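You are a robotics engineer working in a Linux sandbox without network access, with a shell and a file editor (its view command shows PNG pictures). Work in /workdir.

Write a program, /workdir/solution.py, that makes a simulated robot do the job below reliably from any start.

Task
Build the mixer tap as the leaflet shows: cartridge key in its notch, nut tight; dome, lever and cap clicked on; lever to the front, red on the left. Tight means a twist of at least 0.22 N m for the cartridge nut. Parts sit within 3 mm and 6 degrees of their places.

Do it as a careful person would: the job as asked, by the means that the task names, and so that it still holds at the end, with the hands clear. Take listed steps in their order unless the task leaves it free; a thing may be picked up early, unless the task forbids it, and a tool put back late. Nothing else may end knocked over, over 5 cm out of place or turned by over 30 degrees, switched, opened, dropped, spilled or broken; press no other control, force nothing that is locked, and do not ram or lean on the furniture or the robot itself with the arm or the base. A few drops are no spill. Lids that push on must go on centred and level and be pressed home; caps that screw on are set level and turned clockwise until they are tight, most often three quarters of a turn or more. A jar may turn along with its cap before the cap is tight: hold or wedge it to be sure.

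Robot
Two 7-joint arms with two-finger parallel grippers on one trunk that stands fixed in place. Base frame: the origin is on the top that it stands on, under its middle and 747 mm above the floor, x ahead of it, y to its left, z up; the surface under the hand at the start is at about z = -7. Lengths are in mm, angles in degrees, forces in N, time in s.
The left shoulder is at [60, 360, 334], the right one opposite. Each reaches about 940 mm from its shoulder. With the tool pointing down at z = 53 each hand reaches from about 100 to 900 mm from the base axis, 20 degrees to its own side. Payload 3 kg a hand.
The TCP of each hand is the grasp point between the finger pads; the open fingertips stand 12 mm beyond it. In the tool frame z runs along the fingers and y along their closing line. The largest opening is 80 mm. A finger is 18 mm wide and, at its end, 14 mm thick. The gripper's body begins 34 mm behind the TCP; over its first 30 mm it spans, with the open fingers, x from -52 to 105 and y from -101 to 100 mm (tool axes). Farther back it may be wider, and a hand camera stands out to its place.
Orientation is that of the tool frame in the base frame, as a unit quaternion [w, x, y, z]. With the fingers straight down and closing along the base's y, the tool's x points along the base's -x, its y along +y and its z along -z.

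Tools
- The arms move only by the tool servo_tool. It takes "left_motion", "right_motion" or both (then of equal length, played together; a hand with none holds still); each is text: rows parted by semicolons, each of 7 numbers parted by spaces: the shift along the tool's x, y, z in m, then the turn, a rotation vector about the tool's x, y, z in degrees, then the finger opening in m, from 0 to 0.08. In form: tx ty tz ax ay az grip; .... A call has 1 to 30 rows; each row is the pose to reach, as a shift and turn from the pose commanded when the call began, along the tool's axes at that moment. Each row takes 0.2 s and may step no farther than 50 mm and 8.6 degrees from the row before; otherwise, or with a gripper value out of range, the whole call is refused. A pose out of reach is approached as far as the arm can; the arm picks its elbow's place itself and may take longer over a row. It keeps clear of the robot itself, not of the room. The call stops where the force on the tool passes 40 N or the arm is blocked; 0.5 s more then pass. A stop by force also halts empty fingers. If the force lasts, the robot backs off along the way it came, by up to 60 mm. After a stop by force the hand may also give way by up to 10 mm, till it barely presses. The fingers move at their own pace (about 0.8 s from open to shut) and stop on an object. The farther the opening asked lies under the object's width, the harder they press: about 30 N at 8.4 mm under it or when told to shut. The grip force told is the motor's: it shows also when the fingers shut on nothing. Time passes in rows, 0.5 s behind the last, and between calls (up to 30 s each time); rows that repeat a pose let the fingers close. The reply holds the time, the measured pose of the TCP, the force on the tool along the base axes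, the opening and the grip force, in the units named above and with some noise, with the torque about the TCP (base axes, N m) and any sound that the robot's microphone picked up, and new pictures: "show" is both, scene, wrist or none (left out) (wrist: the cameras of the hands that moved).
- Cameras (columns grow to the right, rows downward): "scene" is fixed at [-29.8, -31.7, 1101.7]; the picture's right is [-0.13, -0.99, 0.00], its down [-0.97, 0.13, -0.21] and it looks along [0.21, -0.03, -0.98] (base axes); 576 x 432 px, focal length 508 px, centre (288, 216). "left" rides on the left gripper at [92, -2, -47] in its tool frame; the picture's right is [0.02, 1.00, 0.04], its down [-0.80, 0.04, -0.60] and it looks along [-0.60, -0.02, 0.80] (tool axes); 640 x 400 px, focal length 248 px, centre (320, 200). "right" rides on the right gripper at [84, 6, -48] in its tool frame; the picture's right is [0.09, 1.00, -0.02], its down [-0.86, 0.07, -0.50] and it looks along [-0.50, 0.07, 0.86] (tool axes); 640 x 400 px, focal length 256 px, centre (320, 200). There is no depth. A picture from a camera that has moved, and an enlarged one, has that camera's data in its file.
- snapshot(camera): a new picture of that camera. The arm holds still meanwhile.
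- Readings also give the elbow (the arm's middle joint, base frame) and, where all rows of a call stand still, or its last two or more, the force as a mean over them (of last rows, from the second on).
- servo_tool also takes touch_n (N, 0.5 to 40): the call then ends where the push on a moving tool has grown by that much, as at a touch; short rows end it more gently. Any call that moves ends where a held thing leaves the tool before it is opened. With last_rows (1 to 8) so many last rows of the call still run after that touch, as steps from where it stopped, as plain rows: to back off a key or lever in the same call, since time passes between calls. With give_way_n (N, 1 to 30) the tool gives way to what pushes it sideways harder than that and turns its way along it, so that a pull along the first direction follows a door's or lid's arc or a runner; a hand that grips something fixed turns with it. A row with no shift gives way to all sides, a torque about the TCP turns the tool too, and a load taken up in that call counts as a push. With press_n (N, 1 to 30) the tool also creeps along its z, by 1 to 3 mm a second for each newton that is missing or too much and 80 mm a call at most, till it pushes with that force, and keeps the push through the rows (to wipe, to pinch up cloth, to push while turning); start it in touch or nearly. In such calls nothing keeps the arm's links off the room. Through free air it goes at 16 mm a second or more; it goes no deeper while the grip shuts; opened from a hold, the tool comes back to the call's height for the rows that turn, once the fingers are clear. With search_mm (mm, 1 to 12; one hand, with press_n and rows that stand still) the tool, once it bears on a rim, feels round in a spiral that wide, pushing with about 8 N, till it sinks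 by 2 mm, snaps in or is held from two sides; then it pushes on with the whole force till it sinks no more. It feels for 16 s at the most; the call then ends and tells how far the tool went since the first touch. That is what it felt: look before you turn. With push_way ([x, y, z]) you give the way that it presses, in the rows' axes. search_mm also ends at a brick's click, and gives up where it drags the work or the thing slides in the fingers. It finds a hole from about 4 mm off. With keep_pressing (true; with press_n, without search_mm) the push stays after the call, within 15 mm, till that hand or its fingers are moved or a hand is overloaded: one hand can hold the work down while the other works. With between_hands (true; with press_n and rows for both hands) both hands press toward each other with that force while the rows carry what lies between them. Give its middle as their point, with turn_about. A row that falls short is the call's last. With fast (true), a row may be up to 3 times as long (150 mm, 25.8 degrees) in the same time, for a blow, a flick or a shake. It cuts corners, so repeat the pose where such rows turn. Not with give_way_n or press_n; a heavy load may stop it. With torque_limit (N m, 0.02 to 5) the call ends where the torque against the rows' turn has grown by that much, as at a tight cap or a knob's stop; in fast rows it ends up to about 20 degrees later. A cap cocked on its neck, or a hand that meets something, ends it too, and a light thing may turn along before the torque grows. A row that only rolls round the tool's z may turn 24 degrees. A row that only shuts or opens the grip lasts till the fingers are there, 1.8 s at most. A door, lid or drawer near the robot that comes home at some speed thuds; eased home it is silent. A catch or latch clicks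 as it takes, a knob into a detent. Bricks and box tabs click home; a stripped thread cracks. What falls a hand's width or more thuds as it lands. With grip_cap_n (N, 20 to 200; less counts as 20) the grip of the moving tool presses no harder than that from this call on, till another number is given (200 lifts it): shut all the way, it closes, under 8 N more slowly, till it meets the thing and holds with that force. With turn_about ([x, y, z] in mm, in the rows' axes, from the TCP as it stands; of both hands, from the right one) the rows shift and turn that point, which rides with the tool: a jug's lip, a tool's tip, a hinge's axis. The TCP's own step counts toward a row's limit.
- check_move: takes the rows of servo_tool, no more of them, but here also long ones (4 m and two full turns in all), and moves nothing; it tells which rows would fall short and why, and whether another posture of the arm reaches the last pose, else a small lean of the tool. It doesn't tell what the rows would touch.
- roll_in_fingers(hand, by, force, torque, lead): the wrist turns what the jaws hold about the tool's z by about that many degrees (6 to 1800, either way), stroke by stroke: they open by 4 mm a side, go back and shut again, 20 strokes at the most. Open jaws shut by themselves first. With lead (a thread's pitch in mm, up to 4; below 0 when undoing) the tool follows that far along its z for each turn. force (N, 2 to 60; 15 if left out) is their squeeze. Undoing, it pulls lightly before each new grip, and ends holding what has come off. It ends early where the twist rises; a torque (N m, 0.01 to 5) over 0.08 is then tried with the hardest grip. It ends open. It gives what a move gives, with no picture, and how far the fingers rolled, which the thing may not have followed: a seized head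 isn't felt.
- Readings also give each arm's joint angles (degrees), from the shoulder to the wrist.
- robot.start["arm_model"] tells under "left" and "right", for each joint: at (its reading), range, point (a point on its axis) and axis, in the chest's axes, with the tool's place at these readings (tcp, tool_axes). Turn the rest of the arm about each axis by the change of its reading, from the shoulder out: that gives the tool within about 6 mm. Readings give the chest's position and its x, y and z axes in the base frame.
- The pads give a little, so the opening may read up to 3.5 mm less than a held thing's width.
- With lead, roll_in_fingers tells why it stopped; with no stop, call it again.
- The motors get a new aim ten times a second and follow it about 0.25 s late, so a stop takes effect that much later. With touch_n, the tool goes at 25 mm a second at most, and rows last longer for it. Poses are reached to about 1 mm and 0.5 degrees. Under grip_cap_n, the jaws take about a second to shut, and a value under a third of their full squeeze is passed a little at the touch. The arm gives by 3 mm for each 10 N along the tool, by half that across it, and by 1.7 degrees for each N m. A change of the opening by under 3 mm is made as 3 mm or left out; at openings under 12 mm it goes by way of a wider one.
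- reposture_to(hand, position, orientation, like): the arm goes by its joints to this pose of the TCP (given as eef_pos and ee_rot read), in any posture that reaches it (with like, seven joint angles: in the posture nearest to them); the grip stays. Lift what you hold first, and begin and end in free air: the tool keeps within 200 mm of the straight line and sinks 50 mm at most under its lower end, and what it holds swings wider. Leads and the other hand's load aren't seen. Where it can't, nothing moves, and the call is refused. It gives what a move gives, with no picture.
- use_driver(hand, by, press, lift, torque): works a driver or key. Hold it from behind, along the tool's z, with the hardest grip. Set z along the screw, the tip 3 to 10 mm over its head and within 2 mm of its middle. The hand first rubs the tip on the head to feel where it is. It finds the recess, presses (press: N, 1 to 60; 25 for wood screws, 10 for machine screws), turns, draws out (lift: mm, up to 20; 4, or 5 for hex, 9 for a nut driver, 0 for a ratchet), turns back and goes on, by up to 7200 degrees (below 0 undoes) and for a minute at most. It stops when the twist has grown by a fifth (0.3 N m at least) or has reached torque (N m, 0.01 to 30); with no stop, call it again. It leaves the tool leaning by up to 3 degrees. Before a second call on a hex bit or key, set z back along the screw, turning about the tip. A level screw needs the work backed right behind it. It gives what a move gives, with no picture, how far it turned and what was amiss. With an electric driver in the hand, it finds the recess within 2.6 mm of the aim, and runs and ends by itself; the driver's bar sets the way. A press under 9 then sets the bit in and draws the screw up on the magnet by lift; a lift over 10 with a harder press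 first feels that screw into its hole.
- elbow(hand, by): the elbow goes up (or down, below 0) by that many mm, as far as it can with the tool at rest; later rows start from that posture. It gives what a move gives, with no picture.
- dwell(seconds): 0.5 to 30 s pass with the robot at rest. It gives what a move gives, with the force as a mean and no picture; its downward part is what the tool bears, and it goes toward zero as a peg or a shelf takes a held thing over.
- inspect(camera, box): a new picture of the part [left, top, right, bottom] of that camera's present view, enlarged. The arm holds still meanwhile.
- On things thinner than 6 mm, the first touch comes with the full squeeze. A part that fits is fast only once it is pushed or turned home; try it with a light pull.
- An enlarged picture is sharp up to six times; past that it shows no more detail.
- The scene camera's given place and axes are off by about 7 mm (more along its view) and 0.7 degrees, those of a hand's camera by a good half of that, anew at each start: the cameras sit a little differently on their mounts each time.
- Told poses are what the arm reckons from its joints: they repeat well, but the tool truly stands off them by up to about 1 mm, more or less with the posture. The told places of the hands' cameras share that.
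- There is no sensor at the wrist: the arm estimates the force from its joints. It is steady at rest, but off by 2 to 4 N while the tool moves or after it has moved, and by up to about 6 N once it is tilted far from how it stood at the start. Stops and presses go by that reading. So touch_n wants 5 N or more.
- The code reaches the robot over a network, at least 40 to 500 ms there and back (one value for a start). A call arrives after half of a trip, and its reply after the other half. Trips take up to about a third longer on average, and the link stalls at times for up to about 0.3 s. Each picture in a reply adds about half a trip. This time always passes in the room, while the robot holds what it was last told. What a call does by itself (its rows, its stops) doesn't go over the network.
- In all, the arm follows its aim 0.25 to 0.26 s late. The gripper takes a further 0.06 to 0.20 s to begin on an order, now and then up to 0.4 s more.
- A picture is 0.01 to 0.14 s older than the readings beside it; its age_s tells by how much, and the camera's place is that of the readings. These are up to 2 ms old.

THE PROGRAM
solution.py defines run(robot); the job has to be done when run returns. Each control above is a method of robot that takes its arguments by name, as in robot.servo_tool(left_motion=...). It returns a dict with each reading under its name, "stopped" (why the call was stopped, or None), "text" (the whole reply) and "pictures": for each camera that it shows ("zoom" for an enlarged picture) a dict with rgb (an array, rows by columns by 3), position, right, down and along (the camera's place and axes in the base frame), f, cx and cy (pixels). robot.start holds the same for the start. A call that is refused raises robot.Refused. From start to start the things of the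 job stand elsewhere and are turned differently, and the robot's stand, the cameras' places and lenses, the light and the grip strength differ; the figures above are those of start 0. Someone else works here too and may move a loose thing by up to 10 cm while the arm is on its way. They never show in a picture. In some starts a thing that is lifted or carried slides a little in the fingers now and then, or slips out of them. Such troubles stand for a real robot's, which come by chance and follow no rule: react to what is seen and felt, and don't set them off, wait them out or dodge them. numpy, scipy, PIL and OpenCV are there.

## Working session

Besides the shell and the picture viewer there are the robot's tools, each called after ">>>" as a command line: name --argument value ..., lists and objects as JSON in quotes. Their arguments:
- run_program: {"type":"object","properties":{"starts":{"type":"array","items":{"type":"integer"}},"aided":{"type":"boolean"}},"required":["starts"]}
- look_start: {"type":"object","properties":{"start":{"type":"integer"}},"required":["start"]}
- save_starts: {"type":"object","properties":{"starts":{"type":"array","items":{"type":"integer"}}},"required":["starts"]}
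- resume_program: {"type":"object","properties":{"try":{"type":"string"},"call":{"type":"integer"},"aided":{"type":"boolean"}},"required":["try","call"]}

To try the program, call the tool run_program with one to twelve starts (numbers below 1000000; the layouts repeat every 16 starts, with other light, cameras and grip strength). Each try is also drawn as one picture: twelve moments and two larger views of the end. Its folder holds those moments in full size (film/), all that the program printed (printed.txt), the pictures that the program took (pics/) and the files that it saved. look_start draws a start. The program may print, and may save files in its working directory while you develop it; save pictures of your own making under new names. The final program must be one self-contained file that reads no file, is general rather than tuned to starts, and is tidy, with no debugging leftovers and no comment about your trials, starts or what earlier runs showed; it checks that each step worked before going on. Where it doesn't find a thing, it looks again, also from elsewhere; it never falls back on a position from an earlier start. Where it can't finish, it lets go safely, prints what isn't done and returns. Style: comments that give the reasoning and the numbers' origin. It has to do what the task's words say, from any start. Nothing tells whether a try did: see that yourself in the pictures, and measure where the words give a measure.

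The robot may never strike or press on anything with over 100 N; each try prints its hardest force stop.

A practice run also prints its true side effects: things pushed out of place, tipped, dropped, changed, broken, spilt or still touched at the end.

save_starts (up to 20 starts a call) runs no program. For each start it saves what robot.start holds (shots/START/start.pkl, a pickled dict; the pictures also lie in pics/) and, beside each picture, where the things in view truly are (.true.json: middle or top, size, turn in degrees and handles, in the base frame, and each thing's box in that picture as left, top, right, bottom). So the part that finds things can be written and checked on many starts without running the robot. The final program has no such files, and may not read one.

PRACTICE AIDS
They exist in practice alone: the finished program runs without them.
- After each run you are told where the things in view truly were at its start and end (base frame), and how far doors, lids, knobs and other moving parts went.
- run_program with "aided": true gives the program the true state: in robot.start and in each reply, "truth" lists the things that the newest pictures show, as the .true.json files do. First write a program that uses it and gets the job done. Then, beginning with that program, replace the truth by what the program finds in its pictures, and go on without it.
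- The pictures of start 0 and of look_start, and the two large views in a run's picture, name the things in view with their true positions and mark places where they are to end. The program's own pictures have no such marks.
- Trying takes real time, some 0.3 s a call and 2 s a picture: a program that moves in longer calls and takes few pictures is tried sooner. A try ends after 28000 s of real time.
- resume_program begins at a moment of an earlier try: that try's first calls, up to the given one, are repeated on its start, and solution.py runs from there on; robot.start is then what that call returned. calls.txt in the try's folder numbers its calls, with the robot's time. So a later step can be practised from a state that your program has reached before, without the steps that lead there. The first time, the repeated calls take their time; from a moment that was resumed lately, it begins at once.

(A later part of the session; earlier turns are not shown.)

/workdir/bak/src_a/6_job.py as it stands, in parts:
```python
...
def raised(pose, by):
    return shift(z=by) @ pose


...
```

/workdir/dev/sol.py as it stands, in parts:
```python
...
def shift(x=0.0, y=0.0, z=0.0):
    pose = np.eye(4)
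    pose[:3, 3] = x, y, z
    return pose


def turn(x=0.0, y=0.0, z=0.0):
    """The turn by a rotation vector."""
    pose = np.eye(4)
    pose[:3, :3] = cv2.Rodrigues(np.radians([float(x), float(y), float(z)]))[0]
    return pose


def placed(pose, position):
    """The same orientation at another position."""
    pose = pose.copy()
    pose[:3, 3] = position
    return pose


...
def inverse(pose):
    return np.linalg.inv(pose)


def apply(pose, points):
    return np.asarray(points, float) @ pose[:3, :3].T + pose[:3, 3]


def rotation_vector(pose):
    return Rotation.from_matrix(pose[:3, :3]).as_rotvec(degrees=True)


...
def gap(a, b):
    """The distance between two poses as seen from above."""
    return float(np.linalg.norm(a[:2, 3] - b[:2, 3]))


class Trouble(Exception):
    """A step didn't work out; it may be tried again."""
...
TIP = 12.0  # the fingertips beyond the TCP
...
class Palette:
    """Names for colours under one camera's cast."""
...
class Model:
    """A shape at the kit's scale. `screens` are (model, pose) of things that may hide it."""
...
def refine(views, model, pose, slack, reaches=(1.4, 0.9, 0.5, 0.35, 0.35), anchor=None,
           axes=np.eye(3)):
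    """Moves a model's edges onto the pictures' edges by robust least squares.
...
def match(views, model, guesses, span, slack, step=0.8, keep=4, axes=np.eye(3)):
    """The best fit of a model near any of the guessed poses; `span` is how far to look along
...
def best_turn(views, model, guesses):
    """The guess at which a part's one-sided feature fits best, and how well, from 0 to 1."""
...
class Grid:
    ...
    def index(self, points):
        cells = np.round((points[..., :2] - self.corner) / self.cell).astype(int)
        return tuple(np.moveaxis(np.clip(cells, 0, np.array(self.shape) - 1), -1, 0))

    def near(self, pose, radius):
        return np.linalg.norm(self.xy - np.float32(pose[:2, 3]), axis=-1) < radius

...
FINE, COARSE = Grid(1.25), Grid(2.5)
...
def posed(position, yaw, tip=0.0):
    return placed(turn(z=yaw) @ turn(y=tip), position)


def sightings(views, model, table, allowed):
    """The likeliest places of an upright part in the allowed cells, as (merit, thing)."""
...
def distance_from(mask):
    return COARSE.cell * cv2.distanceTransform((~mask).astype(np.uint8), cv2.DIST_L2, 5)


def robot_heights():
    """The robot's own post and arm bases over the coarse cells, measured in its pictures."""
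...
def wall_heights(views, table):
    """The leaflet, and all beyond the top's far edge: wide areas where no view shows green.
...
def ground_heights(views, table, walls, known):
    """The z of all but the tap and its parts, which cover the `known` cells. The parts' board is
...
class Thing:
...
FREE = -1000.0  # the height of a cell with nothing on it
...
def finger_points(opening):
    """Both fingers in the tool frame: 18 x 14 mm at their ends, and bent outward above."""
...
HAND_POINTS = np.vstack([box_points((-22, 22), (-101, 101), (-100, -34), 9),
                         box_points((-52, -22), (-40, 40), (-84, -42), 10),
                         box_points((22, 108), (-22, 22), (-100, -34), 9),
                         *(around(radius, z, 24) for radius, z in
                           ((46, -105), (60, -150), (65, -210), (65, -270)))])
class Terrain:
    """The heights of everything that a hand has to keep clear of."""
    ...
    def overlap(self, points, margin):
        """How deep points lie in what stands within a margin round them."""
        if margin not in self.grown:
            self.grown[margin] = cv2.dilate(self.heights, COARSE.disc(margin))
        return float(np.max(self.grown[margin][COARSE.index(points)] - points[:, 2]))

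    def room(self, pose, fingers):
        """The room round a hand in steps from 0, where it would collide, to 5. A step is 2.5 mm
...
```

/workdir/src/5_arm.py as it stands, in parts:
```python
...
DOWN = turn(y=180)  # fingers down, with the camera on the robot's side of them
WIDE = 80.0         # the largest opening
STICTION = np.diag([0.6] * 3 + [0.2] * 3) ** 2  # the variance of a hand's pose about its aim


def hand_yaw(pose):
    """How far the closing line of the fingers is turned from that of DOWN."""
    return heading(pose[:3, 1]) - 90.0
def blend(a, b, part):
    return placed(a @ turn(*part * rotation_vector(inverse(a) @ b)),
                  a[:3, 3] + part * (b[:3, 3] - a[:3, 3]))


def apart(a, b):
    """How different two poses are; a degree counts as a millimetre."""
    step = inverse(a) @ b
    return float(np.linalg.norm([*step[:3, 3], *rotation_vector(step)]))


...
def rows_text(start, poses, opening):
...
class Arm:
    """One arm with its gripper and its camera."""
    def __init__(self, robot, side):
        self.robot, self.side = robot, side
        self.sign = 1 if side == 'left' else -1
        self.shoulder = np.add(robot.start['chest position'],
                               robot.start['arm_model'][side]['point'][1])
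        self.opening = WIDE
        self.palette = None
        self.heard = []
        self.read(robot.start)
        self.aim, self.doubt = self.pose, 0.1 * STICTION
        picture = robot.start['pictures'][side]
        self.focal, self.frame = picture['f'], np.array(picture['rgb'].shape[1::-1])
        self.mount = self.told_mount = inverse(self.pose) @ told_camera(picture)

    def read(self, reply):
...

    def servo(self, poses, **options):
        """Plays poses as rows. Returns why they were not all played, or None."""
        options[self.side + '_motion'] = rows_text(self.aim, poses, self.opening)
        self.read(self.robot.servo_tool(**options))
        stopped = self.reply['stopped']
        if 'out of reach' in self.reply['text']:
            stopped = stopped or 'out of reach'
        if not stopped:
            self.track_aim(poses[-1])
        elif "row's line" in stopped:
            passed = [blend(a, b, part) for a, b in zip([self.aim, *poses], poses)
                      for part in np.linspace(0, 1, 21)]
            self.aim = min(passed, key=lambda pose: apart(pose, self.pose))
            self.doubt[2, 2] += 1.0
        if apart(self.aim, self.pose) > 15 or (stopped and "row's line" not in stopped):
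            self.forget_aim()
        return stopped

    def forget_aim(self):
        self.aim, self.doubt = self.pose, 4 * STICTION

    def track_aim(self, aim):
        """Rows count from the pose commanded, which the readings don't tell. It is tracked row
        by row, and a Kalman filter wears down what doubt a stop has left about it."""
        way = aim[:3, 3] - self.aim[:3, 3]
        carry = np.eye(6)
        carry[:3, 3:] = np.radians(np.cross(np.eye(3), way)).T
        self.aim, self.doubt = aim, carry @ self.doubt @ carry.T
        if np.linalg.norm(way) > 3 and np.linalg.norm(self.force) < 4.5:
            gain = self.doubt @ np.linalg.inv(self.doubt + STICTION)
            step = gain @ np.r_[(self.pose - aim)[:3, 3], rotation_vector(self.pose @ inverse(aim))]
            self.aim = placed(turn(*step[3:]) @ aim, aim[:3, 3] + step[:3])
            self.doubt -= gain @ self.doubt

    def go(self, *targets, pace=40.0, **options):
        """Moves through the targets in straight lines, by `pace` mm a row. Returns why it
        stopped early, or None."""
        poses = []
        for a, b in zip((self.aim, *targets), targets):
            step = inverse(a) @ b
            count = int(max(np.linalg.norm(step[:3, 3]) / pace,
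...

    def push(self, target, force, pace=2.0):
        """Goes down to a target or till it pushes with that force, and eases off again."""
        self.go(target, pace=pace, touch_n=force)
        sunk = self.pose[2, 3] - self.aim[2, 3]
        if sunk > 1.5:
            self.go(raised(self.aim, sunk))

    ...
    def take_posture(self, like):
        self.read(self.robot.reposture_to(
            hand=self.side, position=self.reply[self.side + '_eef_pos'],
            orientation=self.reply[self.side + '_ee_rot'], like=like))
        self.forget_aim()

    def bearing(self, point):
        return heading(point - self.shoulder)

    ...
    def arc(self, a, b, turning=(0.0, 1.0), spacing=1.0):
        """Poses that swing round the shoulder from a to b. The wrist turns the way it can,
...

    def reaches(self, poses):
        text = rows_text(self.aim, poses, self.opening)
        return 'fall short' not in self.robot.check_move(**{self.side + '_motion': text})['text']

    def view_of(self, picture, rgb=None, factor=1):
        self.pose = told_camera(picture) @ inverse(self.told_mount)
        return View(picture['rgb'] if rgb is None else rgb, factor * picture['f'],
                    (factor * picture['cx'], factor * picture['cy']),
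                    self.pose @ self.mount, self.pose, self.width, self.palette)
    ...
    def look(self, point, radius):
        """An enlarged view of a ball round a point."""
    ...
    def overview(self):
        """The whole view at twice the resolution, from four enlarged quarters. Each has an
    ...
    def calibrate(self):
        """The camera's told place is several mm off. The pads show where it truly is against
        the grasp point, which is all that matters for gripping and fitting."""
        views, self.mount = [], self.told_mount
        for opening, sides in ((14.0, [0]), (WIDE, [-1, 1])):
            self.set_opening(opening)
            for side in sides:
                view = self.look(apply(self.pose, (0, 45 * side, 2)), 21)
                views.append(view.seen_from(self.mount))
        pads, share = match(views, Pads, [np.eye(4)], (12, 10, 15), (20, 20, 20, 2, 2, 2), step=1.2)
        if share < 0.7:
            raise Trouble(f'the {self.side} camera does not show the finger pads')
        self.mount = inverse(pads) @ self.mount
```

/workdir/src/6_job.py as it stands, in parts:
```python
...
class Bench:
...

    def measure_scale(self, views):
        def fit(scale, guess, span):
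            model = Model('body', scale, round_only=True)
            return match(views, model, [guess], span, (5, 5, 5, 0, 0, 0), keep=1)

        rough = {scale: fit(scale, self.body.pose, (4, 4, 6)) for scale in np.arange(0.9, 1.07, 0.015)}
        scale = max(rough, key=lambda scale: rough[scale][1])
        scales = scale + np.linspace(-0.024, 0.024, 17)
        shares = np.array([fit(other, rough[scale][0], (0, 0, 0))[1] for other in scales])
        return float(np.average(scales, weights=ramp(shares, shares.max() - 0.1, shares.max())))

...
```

View /workdir/dev/m.png

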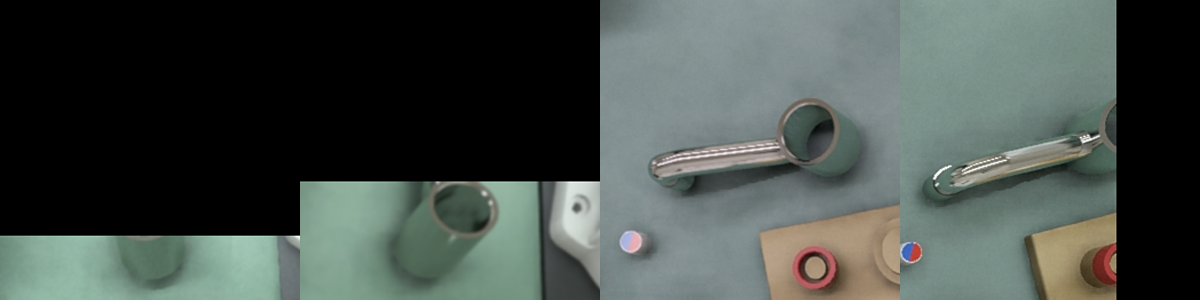

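```bash
cd /workdir && python3 - <<'E'
p='src/5_arm.py';s=open(p).read()
a=s.index('    def servo(self');b=s.index('    def push(self')
s=s[:a]+'''    def servo(self, poses, **options):
        """Plays poses as rows. Returns why they were not all played, or None."""
        options[self.side + '_motion'] = rows_text(self.aim, poses, self.opening)
        self.read(self.robot.servo_tool(**options))
        stopped = self.reply['stopped']
        if 'out of reach' in self.reply['text']:
            self.forget_aim()
            return stopped or (OUT_OF_REACH if apart(self.pose, poses[-1]) > 3 else None)
        if not stopped:
            self.track_aim(poses[-1])
        elif "row's line" in stopped:  # a touch, after which the hand may give way a little
            passed = [blend(a, b, part) for a, b in zip([self.aim, *poses], poses)
                      for part in np.linspace(0, 1, 21)]
            self.aim = min(passed, key=lambda pose: apart(pose, self.pose))
            self.doubt += STICTION
        if apart(self.aim, self.pose) > 15 or (stopped and "row's line" not in stopped):
            self.forget_aim()
        return stopped

    # Rows count from the pose commanded, which the readings don't tell. It is tracked row by
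    # row, and a Kalman filter wears down what doubt a stop has left about it.

    def forget_aim(self):
        self.aim, self.doubt = self.pose, 4 * STICTION

    def track_aim(self, aim):
        carry = np.eye(6)
        carry[:3, 3:] = np.radians(np.cross(np.eye(3), (aim - self.aim)[:3, 3])).T
        self.aim, self.doubt = aim, carry @ self.doubt @ carry.T

    def correct_aim(self):
        """In free air the hand comes as near to its aim as its joints' friction allows."""
        off = np.r_[(self.pose - self.aim)[:3, 3], rotation_vector(self.pose @ inverse(self.aim))]
        self.doubt += np.diag(np.maximum(off ** 2 - 5 * STICTION.diagonal(), 0))
        gain = self.doubt @ np.linalg.inv(self.doubt + STICTION)
        step = gain @ off
        self.aim = placed(turn(*step[3:]) @ self.aim, self.aim[:3, 3] + step[:3])
        self.doubt -= gain @ self.doubt

    def go(self, *targets, pace=40.0, back_out=True, **options):
        """Moves through the targets in straight lines, by `pace` mm a row. Returns why it
        stopped early, or None."""
        poses = []
        for a, b in zip((self.aim, *targets), targets):
            step = inverse(a) @ b
            count = int(max(np.linalg.norm(step[:3, 3]) / pace,
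                            np.linalg.norm(rotation_vector(step)) / 8.3)) + 1
            poses += [blend(a, b, (k + 1) / count) for k in range(count)]
        most = 30 if pace < 10 else 20  # rows to a call; 20 long ones make under half a turn
        for rows in np.array_split(poses, -(-len(poses) // most)):
            start = self.aim
            stopped = self.servo(list(rows), **options)
            if stopped == OUT_OF_REACH and back_out:  # the way in is the one sure way out
                self.go(*rows[-2::-1], start, pace=pace, back_out=False)
            if stopped:
                return stopped
        return None

    def move(self, *targets, **options):
        """Like `go`, for moves that should meet nothing."""
        far = apart(self.aim, targets[-1]) > 3
        stopped = self.go(*targets, **options)
        if stopped:
            raise Trouble(f'the {self.side} hand was stopped: {stopped}')
        if far:
            self.correct_aim()

'''+s[b:]
s=s.replace("about its aim\n\n\ndef hand_yaw","about its aim\nOUT_OF_REACH = 'out of reach'\n\n\ndef hand_yaw")
s=s.replace("        self.heard = []\n","        self.heard = []\n        self.load = []  # points on the underside of what it carries, in the tool frame\n")
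s=s.replace("def push(self, target, force, pace=2.0)","def push(self, target, force, pace=1.5)")
s=s.replace('''    def reaches(self, poses):
        text = rows_text(self.aim, poses, self.opening)
        return 'fall short' not in self.robot.check_move(**{self.side + '_motion': text})['text']
''','''    def reaches(self, poses):
        """Whether the arm says that it can follow these poses from where it is."""
        rows = {self.side + '_motion': rows_text(self.aim, poses, self.opening)}
        try:
            return 'fall short' not in self.robot.check_move(**rows)['text']
        except self.robot.Refused:
            return False
''')
s=s.replace("((14.0, [0]), (WIDE, [-1, 1]))","((WIDE, [-1, 1]), (NARROW, [0]))")
s=s.replace("WIDE = 80.0         # the largest opening\n","WIDE = 80.0         # the largest opening\nNARROW = 14.0       # an opening at which the fingers hide little from a distant view\n")
open(p,'w').write(s)
E
cat > src/6_bench.py <<'E'
# --------------------------------------------------------------------------------------------
# The bench: what stands where, and how the hands get about on it
# --------------------------------------------------------------------------------------------

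# How much a sighting counts. Plain metal circles are easily seen on other parts, too.
TRUST = dict(cartridge=2.0, stop=2.0, cap=2.0, ring=2.0, lever=1.7, spout=1.15, nut=1.0, dome=1.0)
LOOKOUTS = [(290, 170, 500), (330, 330, 480), (230, 150, 470)]  # the left camera's; used in turn
TWISTS = (-100, 0, 100)  # the wrist's turns from which the body is measured
REST_POSTURE = [-29, -35, -34, 136, -19, 75, 18]  # from this the elbow arrives on top at the tap
ROOM_COST = [np.inf, 70, 30, 12, 4, 0]  # by Terrain.room, in units of one degree of tilt
HEADROOM = 85.0  # over the top; no loose thing but the leaflet stands as high


def effort(arm, pose, fingers, terrain, lift):
    """How hard it is to get down to a pose from `lift` over it; infinite if it can't be done."""
    strain = max(arm.strain(raised(pose, z)) for z in (0, lift / 2, lift))
    return np.inf if strain >= 1 else 40 * strain ** 2 + ROOM_COST[terrain.room(pose, fingers)]


@dataclass
class Way:
    """One of the ways to do something: the poses that an arm has to get to, one after another."""
    cost: float
    arm: Arm
    poses: list

    def resembles(self, other):
        return (self.arm is other.arm and len(self.poses) == len(other.poses)
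                and all(apart(a, b) < 5 for a, b in zip(self.poses, other.poses)))


class Bench:
    def __init__(self, robot):
        self.arms = [Arm(robot, 'left'), Arm(robot, 'right')]
        self.table, self.scale = -5.0, 0.98  # first guesses, until the body has been measured
        self.ground = np.maximum(robot_heights(), 300 * (COARSE.xy[..., 0] > 400))
        self.body = self.base = None
        self.loose, self.fitted = [], []
        self.mistaken = []  # sightings that a close look did not bear out
        self.refused = []   # ways that an arm can't go
        self.rims = {}      # the middle of the body's rim as each arm reckons it, by TWISTS
        self.lookouts = itertools.cycle(LOOKOUTS)

    def model(self, kind, **options):
        return Model(kind, self.scale, **options)

    def things(self):
        return [thing for thing in (self.base, self.body, *self.loose, *self.fitted) if thing]

    def terrain(self, coreless=(), without=(), also=()):
        things = [thing for thing in (*self.things(), *also) if thing not in without]
        return Terrain([self.ground] + [thing.heights(thing not in coreless) for thing in things])

    def top(self):
        """The z of the top of the tap as it stands."""
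        return max(thing.top() for thing in (self.body, *self.fitted))

    def trued(self, arm, pose):
        """A pose at the tap, corrected for this arm's own small errors."""
        rim = [np.interp(arm.twist(pose), TWISTS, values) for values in self.rims[arm].T]
        return shift(*rim - self.body.pose[:3, 3]) @ pose

    # ---- Getting about

    def routes(self, arm, target):
        """Ways to a spot over a target that keep hand and load well off everything, best first."""
        terrain = self.terrain()
        points = np.vstack([HAND_POINTS, finger_points(max(arm.width, arm.opening)), *arm.load])
        routes = []
        for turning in ((0, 1), (0.5, 1), (0, 0.5), (0.3, 0.7)):
            poses, needs = arm.arc(arm.aim, target, turning), []
            for pose in poses:
                at = apply(pose, points)
                needs.append(pose[2, 3] + max(terrain.overlap(at, 15) + 15,
                                              self.table + HEADROOM - at[:, 2].min(), 0))
            needs = maximum_filter1d(needs, 3)
            heights = np.minimum(np.maximum.accumulate(needs),
                                 np.maximum.accumulate(needs[::-1])[::-1])
            poses = [raised(pose, z - pose[2, 3]) for pose, z in zip(poses, heights)]
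            strain = max(map(arm.strain, poses))
            routes.append((heights.mean() + 0.3 * len(poses) + 40 * strain ** 2, poses))
        return [poses for _, poses in sorted(routes, key=lambda route: route[0])]

    def open_route(self, arm, poses):
        """A route to the first of some poses from which the arm gets on to the rest, or None."""
        onward = [pose for a, b in zip(poses, poses[1:]) for pose in arm.arc(a, b, spacing=5)[1:]]
        for route in self.routes(arm, poses[0])[:2 if onward else 4]:
            if arm.reaches([*route[:-1:len(route) // 12 + 1], route[-1], poses[0], *onward]):
                return route
        return None

    def easiest(self, ways, what):
        """The cheapest way that its arm says it can go."""
        for way in sorted((way for way in ways if way.cost < np.inf), key=lambda way: way.cost):
            if any(way.resembles(other) for other in self.refused):
                continue
            arm = way.arm
            for other in self.arms:
                if other is not arm:
                    self.park(other)
            if self.open_route(arm, way.poses):
                return way
            # It may only be the arm's present posture that is in the way.
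            if not arm.load and self.park(arm) and self.open_route(arm, way.poses):
                return way
            self.refused.append(way)
        raise Trouble(f'no hand gets at the {what}')

    def travel(self, arm, target):
        first, *rest = self.open_route(arm, [target]) or self.routes(arm, target)[0]
        # The arm cuts corners, so it waits a row at both ends of the level part. Under the
        # headroom it feels its way, as something may have been put there meanwhile.
        safe = raised(target, max(self.table + HEADROOM + TIP - target[2, 3], 0))
        arm.move(first, first, *rest, rest[-1], safe, pace=30)
        if apart(safe, target) > 0.5:
            arm.move(target, pace=5, touch_n=10)

    def park(self, arm):
        """Takes an arm out of the way. Returns whether it had to move."""
        rest = shift(200, 735 * arm.sign, 400) @ turn(z=70 * arm.sign) @ DOWN
        if gap(arm.pose, rest) < 20:
            return False
        self.travel(arm, rest)
        if abs(arm.joints - REST_POSTURE).max() > 30:  # the elbow creeps round over time
            arm.take_posture(REST_POSTURE)
        return True

    # ---- Looking about

    def go_aloft(self):
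        """Brings both cameras high over the top, looking straight down."""
        x, y, z = next(self.lookouts)
        for arm in self.arms:
            if arm.pose[2, 3] < 370:
                self.travel(arm, shift(460, 300 * arm.sign, 400) @ DOWN)
        for arm in self.arms:
            arm.opening = NARROW
            tool = DOWN @ turn(y=35) @ shift(*-arm.mount[:3, 3])
            self.travel(arm, shift(x, y * arm.sign, z) @ tool)

    def overviews(self):
        views = [arm.overview() for arm in self.arms]
        for arm, view in zip(self.arms, views):
            arm.palette = view.palette = Palette(view)
        return views

    def survey(self, views, wanted):
        """Looks for the wanted kinds of parts, and maps all else that stands about."""
        walls = wall_heights(views, self.table)
        allowed = (walls == 0) & (robot_heights() < 20)
        if not self.rims:
            self.find_tap(views, allowed)
        allowed &= distance_from(self.body.heights() > FREE) > 12
        found, wanted, self.loose = [], list(wanted), []
        for kind in dict.fromkeys(wanted):
            # A spot is given up only once two close looks have failed on it.
            doubts = sum(COARSE.near(t.pose, 12) for t in self.mistaken if t.kind == kind)
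            found += [(TRUST[kind] * merit, thing) for merit, thing in
                      sightings(views, self.model(kind), self.table, allowed & (doubts < 2))]
        for merit, thing in sorted(found, key=lambda sighting: -sighting[0]):
            taken = any(gap(thing.pose, other.pose) < 0.8 * (thing.model.radius + other.model.radius)
                        for other in self.loose)
            if merit > 0.25 and thing.kind in wanted and not taken:
                wanted.remove(thing.kind)
                self.loose.append(thing)
        known = np.any([thing.heights() > FREE for thing in self.things()], axis=0)
        self.ground = ground_heights(views, self.table, walls, known)

    def find_tap(self, views, allowed):
        model, base = self.model('body'), self.model('base')
        merit, body = max(sightings(views, model, self.table, allowed),
                          key=lambda sighting: sighting[0], default=(0, None))
        if merit < 0.15:
            raise Trouble("the tap's body is not in sight")
        foot = raised(body.pose, base.height - model.height)[:3, 3]
        guess, _ = best_turn(views, base, [posed(foot, yaw) for yaw in range(-90, 90, 2)])
        guess, _ = refine(views, base, guess, (2, 2, 2, 0, 0, 5), (4, 3, 2))
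        self.base, self.body = Thing(base, guess), body
        self.table = body.pose[2, 3] - model.height

    def rim_ways(self, arm, twist):
        """Ways to look at the body's rim. An arm that stands near it has to lean its hand."""
        middle = self.body.pose[:3, 3]
        terrain, fingers = self.terrain(), finger_points(WIDE)
        for tilt, height in itertools.product((0, -10, 10, -20, 20), range(45, 200, 15)):
            pose = (shift(*middle) @ turn(z=arm.bearing(middle)) @ shift(z=height) @ turn(y=tilt)
                    @ turn(z=arm.sign * (twist - 45)) @ DOWN)
            yield Way(2 * effort(arm, pose, fingers, terrain, 0) + abs(tilt) + height / 3, arm, [pose])

    def measure_tap(self, arm):
        """The body's rim and notch as this arm reckons them, from three sides."""
        views, arm.opening = [], WIDE
        for twist in TWISTS:
            self.travel(arm, *self.easiest(self.rim_ways(arm, twist), 'tap').poses)
            views.append(arm.look(raised(self.body.pose, -8)[:3, 3], 32))
        if not self.rims:
            self.scale = self.measure_scale(views)
        model = self.model('body', round_only=True)
        pose, share = match(views, model, [self.body.pose], (4, 4, 6), (5, 5, 5, 0, 0, 0))
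        if share < 0.4:
            raise Trouble("the tap's rim does not show clearly")
        self.rims[arm] = np.array([refine([view], model, pose, (2, 2, 0, 0, 0, 0))[0][:3, 3]
                                   for view in views])
        model, base = self.model('body'), self.model('base')
        pose, _ = best_turn(views, model, [posed(pose[:3, 3], yaw) for yaw in range(0, 360, 2)])
        self.body = Thing(model, refine(views, model, pose, (1, 1, 1, 0, 0, 10))[0])
        self.table = pose[2, 3] - model.height
        self.base = Thing(base, placed(self.base.pose, (*pose[:2, 3], self.table + base.height)))

E
python3 - <<'E'
s=open('/workdir/src/6_job.py').read()
a=s.index('    def measure_scale');b=s.index('# ----',a)
open('/workdir/src/6_bench.py','a').write(s[a:b])
E
rm src/6_job.py; tail -34 src/6_bench.py | head -5
```

```text
        self.body = Thing(model, refine(views, model, pose, (1, 1, 1, 0, 0, 10))[0])
        self.table = pose[2, 3] - model.height
        self.base = Thing(base, placed(self.base.pose, (*pose[:2, 3], self.table + base.height)))

    def measure_scale(self, views):
```

```bash
cd /workdir && ls . src dev bak runs | head -120 && wc -l src/*
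```

```text
.:
bak
dev
pics
runs
shots
solution.py
src
start0

bak:
src_029
src_a

dev:
ba.py
body1.py
build.py
cal.pkl
data.py
deta.pkl
detb.pkl
fits14.pkl
geo2.py
guard.py
l.sh
lib0.py
m.png
mkdata.py
mont.py
notch.py
padgeo.py
prof.py
rec.py
scenes0.png
scenes1.png
scenes2.png
scenes3.png
show.py
sol.py
surveys.pkl
t1.py
t_det.py
t_pad.py
t_pad2.py
v.py
vis0.py
x1.py
x2.py
x3.py
x4.py
x_survey.py
xput.py

runs:
002_start14
003_start14
004_start14
006_start14
007_start14
008_start14
009_start14
010_start16
010_start17
010_start18
010_start19
010_start20
010_start21
010_start22
010_start23
011_start24
011_start25
011_start26
011_start27
011_start28
011_start29
011_start30
011_start31
013_start0
014_start14
015_start14
016_start14
017_start14
018_start14
019_start14
020_start14
021_start14
022_start14
023_start14
024_start14
025_start14
026_start14
027_start14
028_start1
029_start0
029_start2
029_start3
029_start4
029_start5
029_start6
029_start7
030_start3

src:
1_head.py
2_shapes.py
3_vision.py
4_survey.py
5_arm.py
6_bench.py
   86 src/1_head.py
  126 src/2_shapes.py
  340 src/3_vision.py
  253 src/4_survey.py
  251 src/5_arm.py
  239 src/6_bench.py
 1295 total
```

```bash
cd /workdir && cat src/1_head.py src/2_shapes.py
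```

```text
"""Builds the mixer tap of the leaflet with a two-armed robot.

Each hand first calibrates its camera on its own finger pads. The table is then surveyed from
above, and the nine parts are fitted in the leaflet's order. Every part is measured by matching
a model of its edges to close pictures: before the grip, in the hand, and again in its seat.

Lengths are in mm, angles in degrees, forces in N. Poses are 4 x 4 matrices in the base frame.
"""
import contextlib
import functools
import itertools
import re
from dataclasses import dataclass, field

import cv2
import numpy as np
from scipy.ndimage import maximum_filter1d
from scipy.spatial.transform import Rotation


# --------------------------------------------------------------------------------------------
# Poses
# --------------------------------------------------------------------------------------------

def shift(x=0.0, y=0.0, z=0.0):
    pose = np.eye(4)
    pose[:3, 3] = x, y, z
    return pose


def turn(x=0.0, y=0.0, z=0.0):
    """The turn by a rotation vector."""
    pose = np.eye(4)
    pose[:3, :3] = cv2.Rodrigues(np.radians([float(x), float(y), float(z)]))[0]
    return pose


def placed(pose, position):
    """The same orientation at another position."""
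    pose = pose.copy()
    pose[:3, 3] = position
    return pose


def raised(pose, by):
    return shift(z=by) @ pose


def inverse(pose):
    return np.linalg.inv(pose)


def apply(pose, points):
    return np.asarray(points, float) @ pose[:3, :3].T + pose[:3, 3]


def rotation_vector(pose):
    return Rotation.from_matrix(pose[:3, :3]).as_rotvec(degrees=True)


def unit(vectors):
    return vectors / (np.linalg.norm(vectors, axis=-1, keepdims=True) + 1e-12)


def heading(vector):
    return float(np.degrees(np.arctan2(vector[1], vector[0])))


def wrap(angle):
    return (angle + 180.0) % 360.0 - 180.0


def lean(pose):
    """The angle between a pose's z axis and the vertical."""
    return float(np.degrees(np.arccos(np.clip(pose[2, 2], -1.0, 1.0))))


def gap(a, b):
    """The distance between two poses as seen from above."""
    return float(np.linalg.norm(a[:2, 3] - b[:2, 3]))


class Trouble(Exception):
    """A step didn't work out; it may be tried again."""


# --------------------------------------------------------------------------------------------
# The parts' shapes
# --------------------------------------------------------------------------------------------

def around(radius, z, count=16, start=0.0, end=360.0):
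    """Points on a level arc."""
    angles = np.radians(start + (np.arange(count) + 0.5) * (end - start) / count)
    return np.c_[radius * np.cos(angles), radius * np.sin(angles), np.full(count, float(z))]


def between(a, b, count=8):
    return np.linspace(np.array(a, float), np.array(b, float), count)


def mirrored(*lines):
    """Lines together with their images across the plane y = 0."""
    return [(np.multiply(a, (1, s, 1)), np.multiply(b, (1, s, 1)))
            for a, b in lines for s in (1, -1)]


@dataclass
class Shape:
    """What shows of a part. Its origin is the middle of its main top face, z is its axis and x
    points to its one-sided feature (notch, tube, key, handle, red half).

    The sizes were triangulated from close pictures. All parts of a kit share one scale, which
    is measured on the tap's body.
    """
    height: float                                  # from its foot up to the origin
    circles: list                                  # edges: (radius, z), the two plainest first
    solids: list                                   # (inner radius, outer radius, bottom, top)
    colours: list                                  # (name, points), the same all round
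    lines: list = field(default_factory=list)      # straight edges: (end, end)
    rods: list = field(default_factory=list)       # cylinders seen in outline: (end, end, radius)
    marks: list = field(default_factory=list)      # (name, points) that tell where x points
    limb: list = field(default_factory=list)       # balls (middle, radius) round what sticks out


SHAPES = {
    'base': Shape(
        height=31.0,
        circles=[],
        solids=[(0, 21.0, 0.0, 65.0)],
        colours=[('white', around(36.0, 0.0))],
        lines=mirrored(((46.5, 5, -1), (46.5, 65, -1)), ((-46.5, 5, -1), (-46.5, 65, -1)),
                       ((-40, 71.5, -1), (40, 71.5, -1))),
        marks=[('white', np.r_[between((-38, 64, 0), (38, 64, 0)), between((-38, -64, 0), (38, -64, 0))])]),
    'body': Shape(
        height=96.3,
        circles=[(20.7, -1.0), (17.7, -1.1), (20.0, 0.0), (18.8, 0.0)],
        solids=[(17.7, 20.7, -60.0, -0.5)],
        colours=[('reddish', around(12.0, 0.0)), ('reddish', around(19.3, 0.0)),
                 ('white', around(36.0, -65.0))],
        lines=mirrored(((17.4, 3.5, -1.5), (17.4, 3.5, -11.0)),
                       ((18.3, 3.5, 0.0), (19.9, 3.5, 0.0))),
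        rods=[((0, 0, -3), (0, 0, -55), 20.7)]),
    'ring': Shape(
        height=6.2,
        circles=[(25.7, 0.0), (21.15, -1.1), (25.7, -6.2), (21.15, -5.1)],
        solids=[(21.15, 25.7, -6.2, 0.0)],
        colours=[('white', around(23.7, 0.0)), ('lit', around(8.0, 0.0)),
                 ('ground', around(32.0, -6.0))]),
    'spout': Shape(
        height=35.5,
        circles=[(25.65, 0.0), (21.2, -1.2), (22.05, 0.0), (21.15, -34.3)],
        solids=[(21.15, 25.65, -35.5, 0.0)],
        colours=[('other', around(23.8, 0.0)), ('ground', around(32.0, 0.0)),
                 ('ground', around(15.0, 0.0))],
        rods=[((38, 0, -16.9), (92, 0, 5.8), 8.8)],
        marks=[('grey', between((40, 0, -14), (72, 0, -1))), ('grey', between((78, 0, 2), (110, 0, 10))),
               ('ground', np.r_[between((45, 15, -14), (110, 15, 8)),
                                between((45, -15, -14), (110, -15, 8))])],
        limb=[((35, 0, -18), 11), ((50, 0, -12), 11), ((65, 0, -6), 11), ((80, 0, 1), 11),
              ((95, 0, 7), 11), ((110, 0, 6), 12), ((121, 0, -2), 12), ((122, 0, -12), 12)]),
    'cartridge': Shape(
        height=33.8,
        circles=[(17.3, 0.0), (11.4, 12.8), (17.45, -21.3), (17.45, -26.7), (17.2, -33.3)],
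        solids=[(0, 17.3, -33.8, 0.0), (0, 11.4, 0.0, 12.8), (0, 6.0, 12.8, 30.0)],
        colours=[('blue', around(14.6, 0.0)), ('white', around(9.0, 12.8))],
        lines=mirrored(((15.9, 2.6, 0), (20.3, 2.6, 0)), ((20.7, 0.2, 0), (20.7, 2.2, 0)),
                       ((15.5, 0.2, 0), (15.5, 2.2, 0))),
        rods=[((0, 0, -2), (0, 0, -31), 17.3)],
        marks=[('warm', around(1.3, 0.0, 6) + (18.1, 0, 0))]),
    'nut': Shape(
        height=17.7,
        circles=[(23.3, 0.0), (12.15, -1.2), (12.95, 0.0), (12.15, -3.0), (23.3, -17.7)],
        solids=[(12.15, 23.3, -3.0, 0.0), (21.0, 23.3, -17.7, -2.0)],
        colours=[('reddish', around(15.0, 0.0)), ('reddish', around(21.0, 0.0)),
                 ('ground', around(31.0, -17.0))]),
    'stop': Shape(
        height=7.8,
        circles=[(16.3, 0.0), (11.8, -0.9), (12.6, 0.0), (16.3, -7.8), (11.8, -6.8)],
        solids=[(11.8, 16.3, -7.8, 0.0)],
        colours=[('red', around(14.3, 0.0))]),
    'dome': Shape(
        height=27.3,
        circles=[(17.1, 0.0), (17.1, -10.0), (26.6, -27.3)],
        solids=[(17.1, 21.5, -10.0, 0.0), (21.0, 25.0, -10.0, -4.0), (23.6, 26.6, -27.3, -8.0)],
        colours=[('grey', around(19.5, -0.5)), ('ground', around(34.0, -27.0))],
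        rods=[((0, 0, -11), (0, 0, -26), 26.6)]),
    'lever': Shape(
        height=27.1,
        circles=[(19.2, 0.0), (9.2, -0.8), (10.2, 0.0), (22.7, -4.0)],
        solids=[(9.2, 19.2, -8.0, 0.0), (9.2, 22.7, -27.1, -4.0)],
        colours=[('grey', around(14.5, 0.0)), ('ground', around(31.0, -27.0, 12, 50, 310))],
        lines=mirrored(((28, 11.35, -3.1), (82, 8.5, 3.5)), ((87.9, 0.5, 3.5), (87.9, 5, 3.5))),
        marks=[('grey', between((30, 4, -2), (82, 4, 4))),
               ('grey', between((30, -4, -2), (82, -4, 4)))],
        limb=[((32, 0, -4), 12), ((48, 0, -2), 11.5), ((64, 0, 0), 11), ((79, 0, 1), 10.5)]),
    'cap': Shape(
        height=13.0,
        circles=[(7.6, 0.0), (8.6, -0.3), (8.8, -12.2)],
        solids=[(0, 8.8, -13.0, 0.0)],
        colours=[('other', around(4.5, 0.0)), ('ground', around(15.0, -13.0))],
        lines=mirrored(((0, 0.4, 0), (0, 6.8, 0))),
        rods=[((0, 0, -1.5), (0, 0, -11.5), 8.8)],
        marks=[('reddish', around(4.5, 0.0, 12, -85, 85)), ('bluish', around(4.5, 0.0, 12, 95, 265))]),
}

# A finger pad's plainest edges in the tool frame, with y counted from its gripping face: its
# two seams with the light finger, its upper rear edge, and the outline of its rounded tip.
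PAD_EDGES = [((8.75, 9.42, -4.0), (8.75, 9.42, 8.5)), ((-7.5, 8.03, -5.5), (7.5, 8.03, -5.5)),
             ((-8.75, 0.8, -5.13), (-8.75, 7.4, -5.13)), ((7.7, 1.5, 10.96), (7.7, 8.6, 10.96))]
TIP = 12.0  # the fingertips beyond the TCP
```

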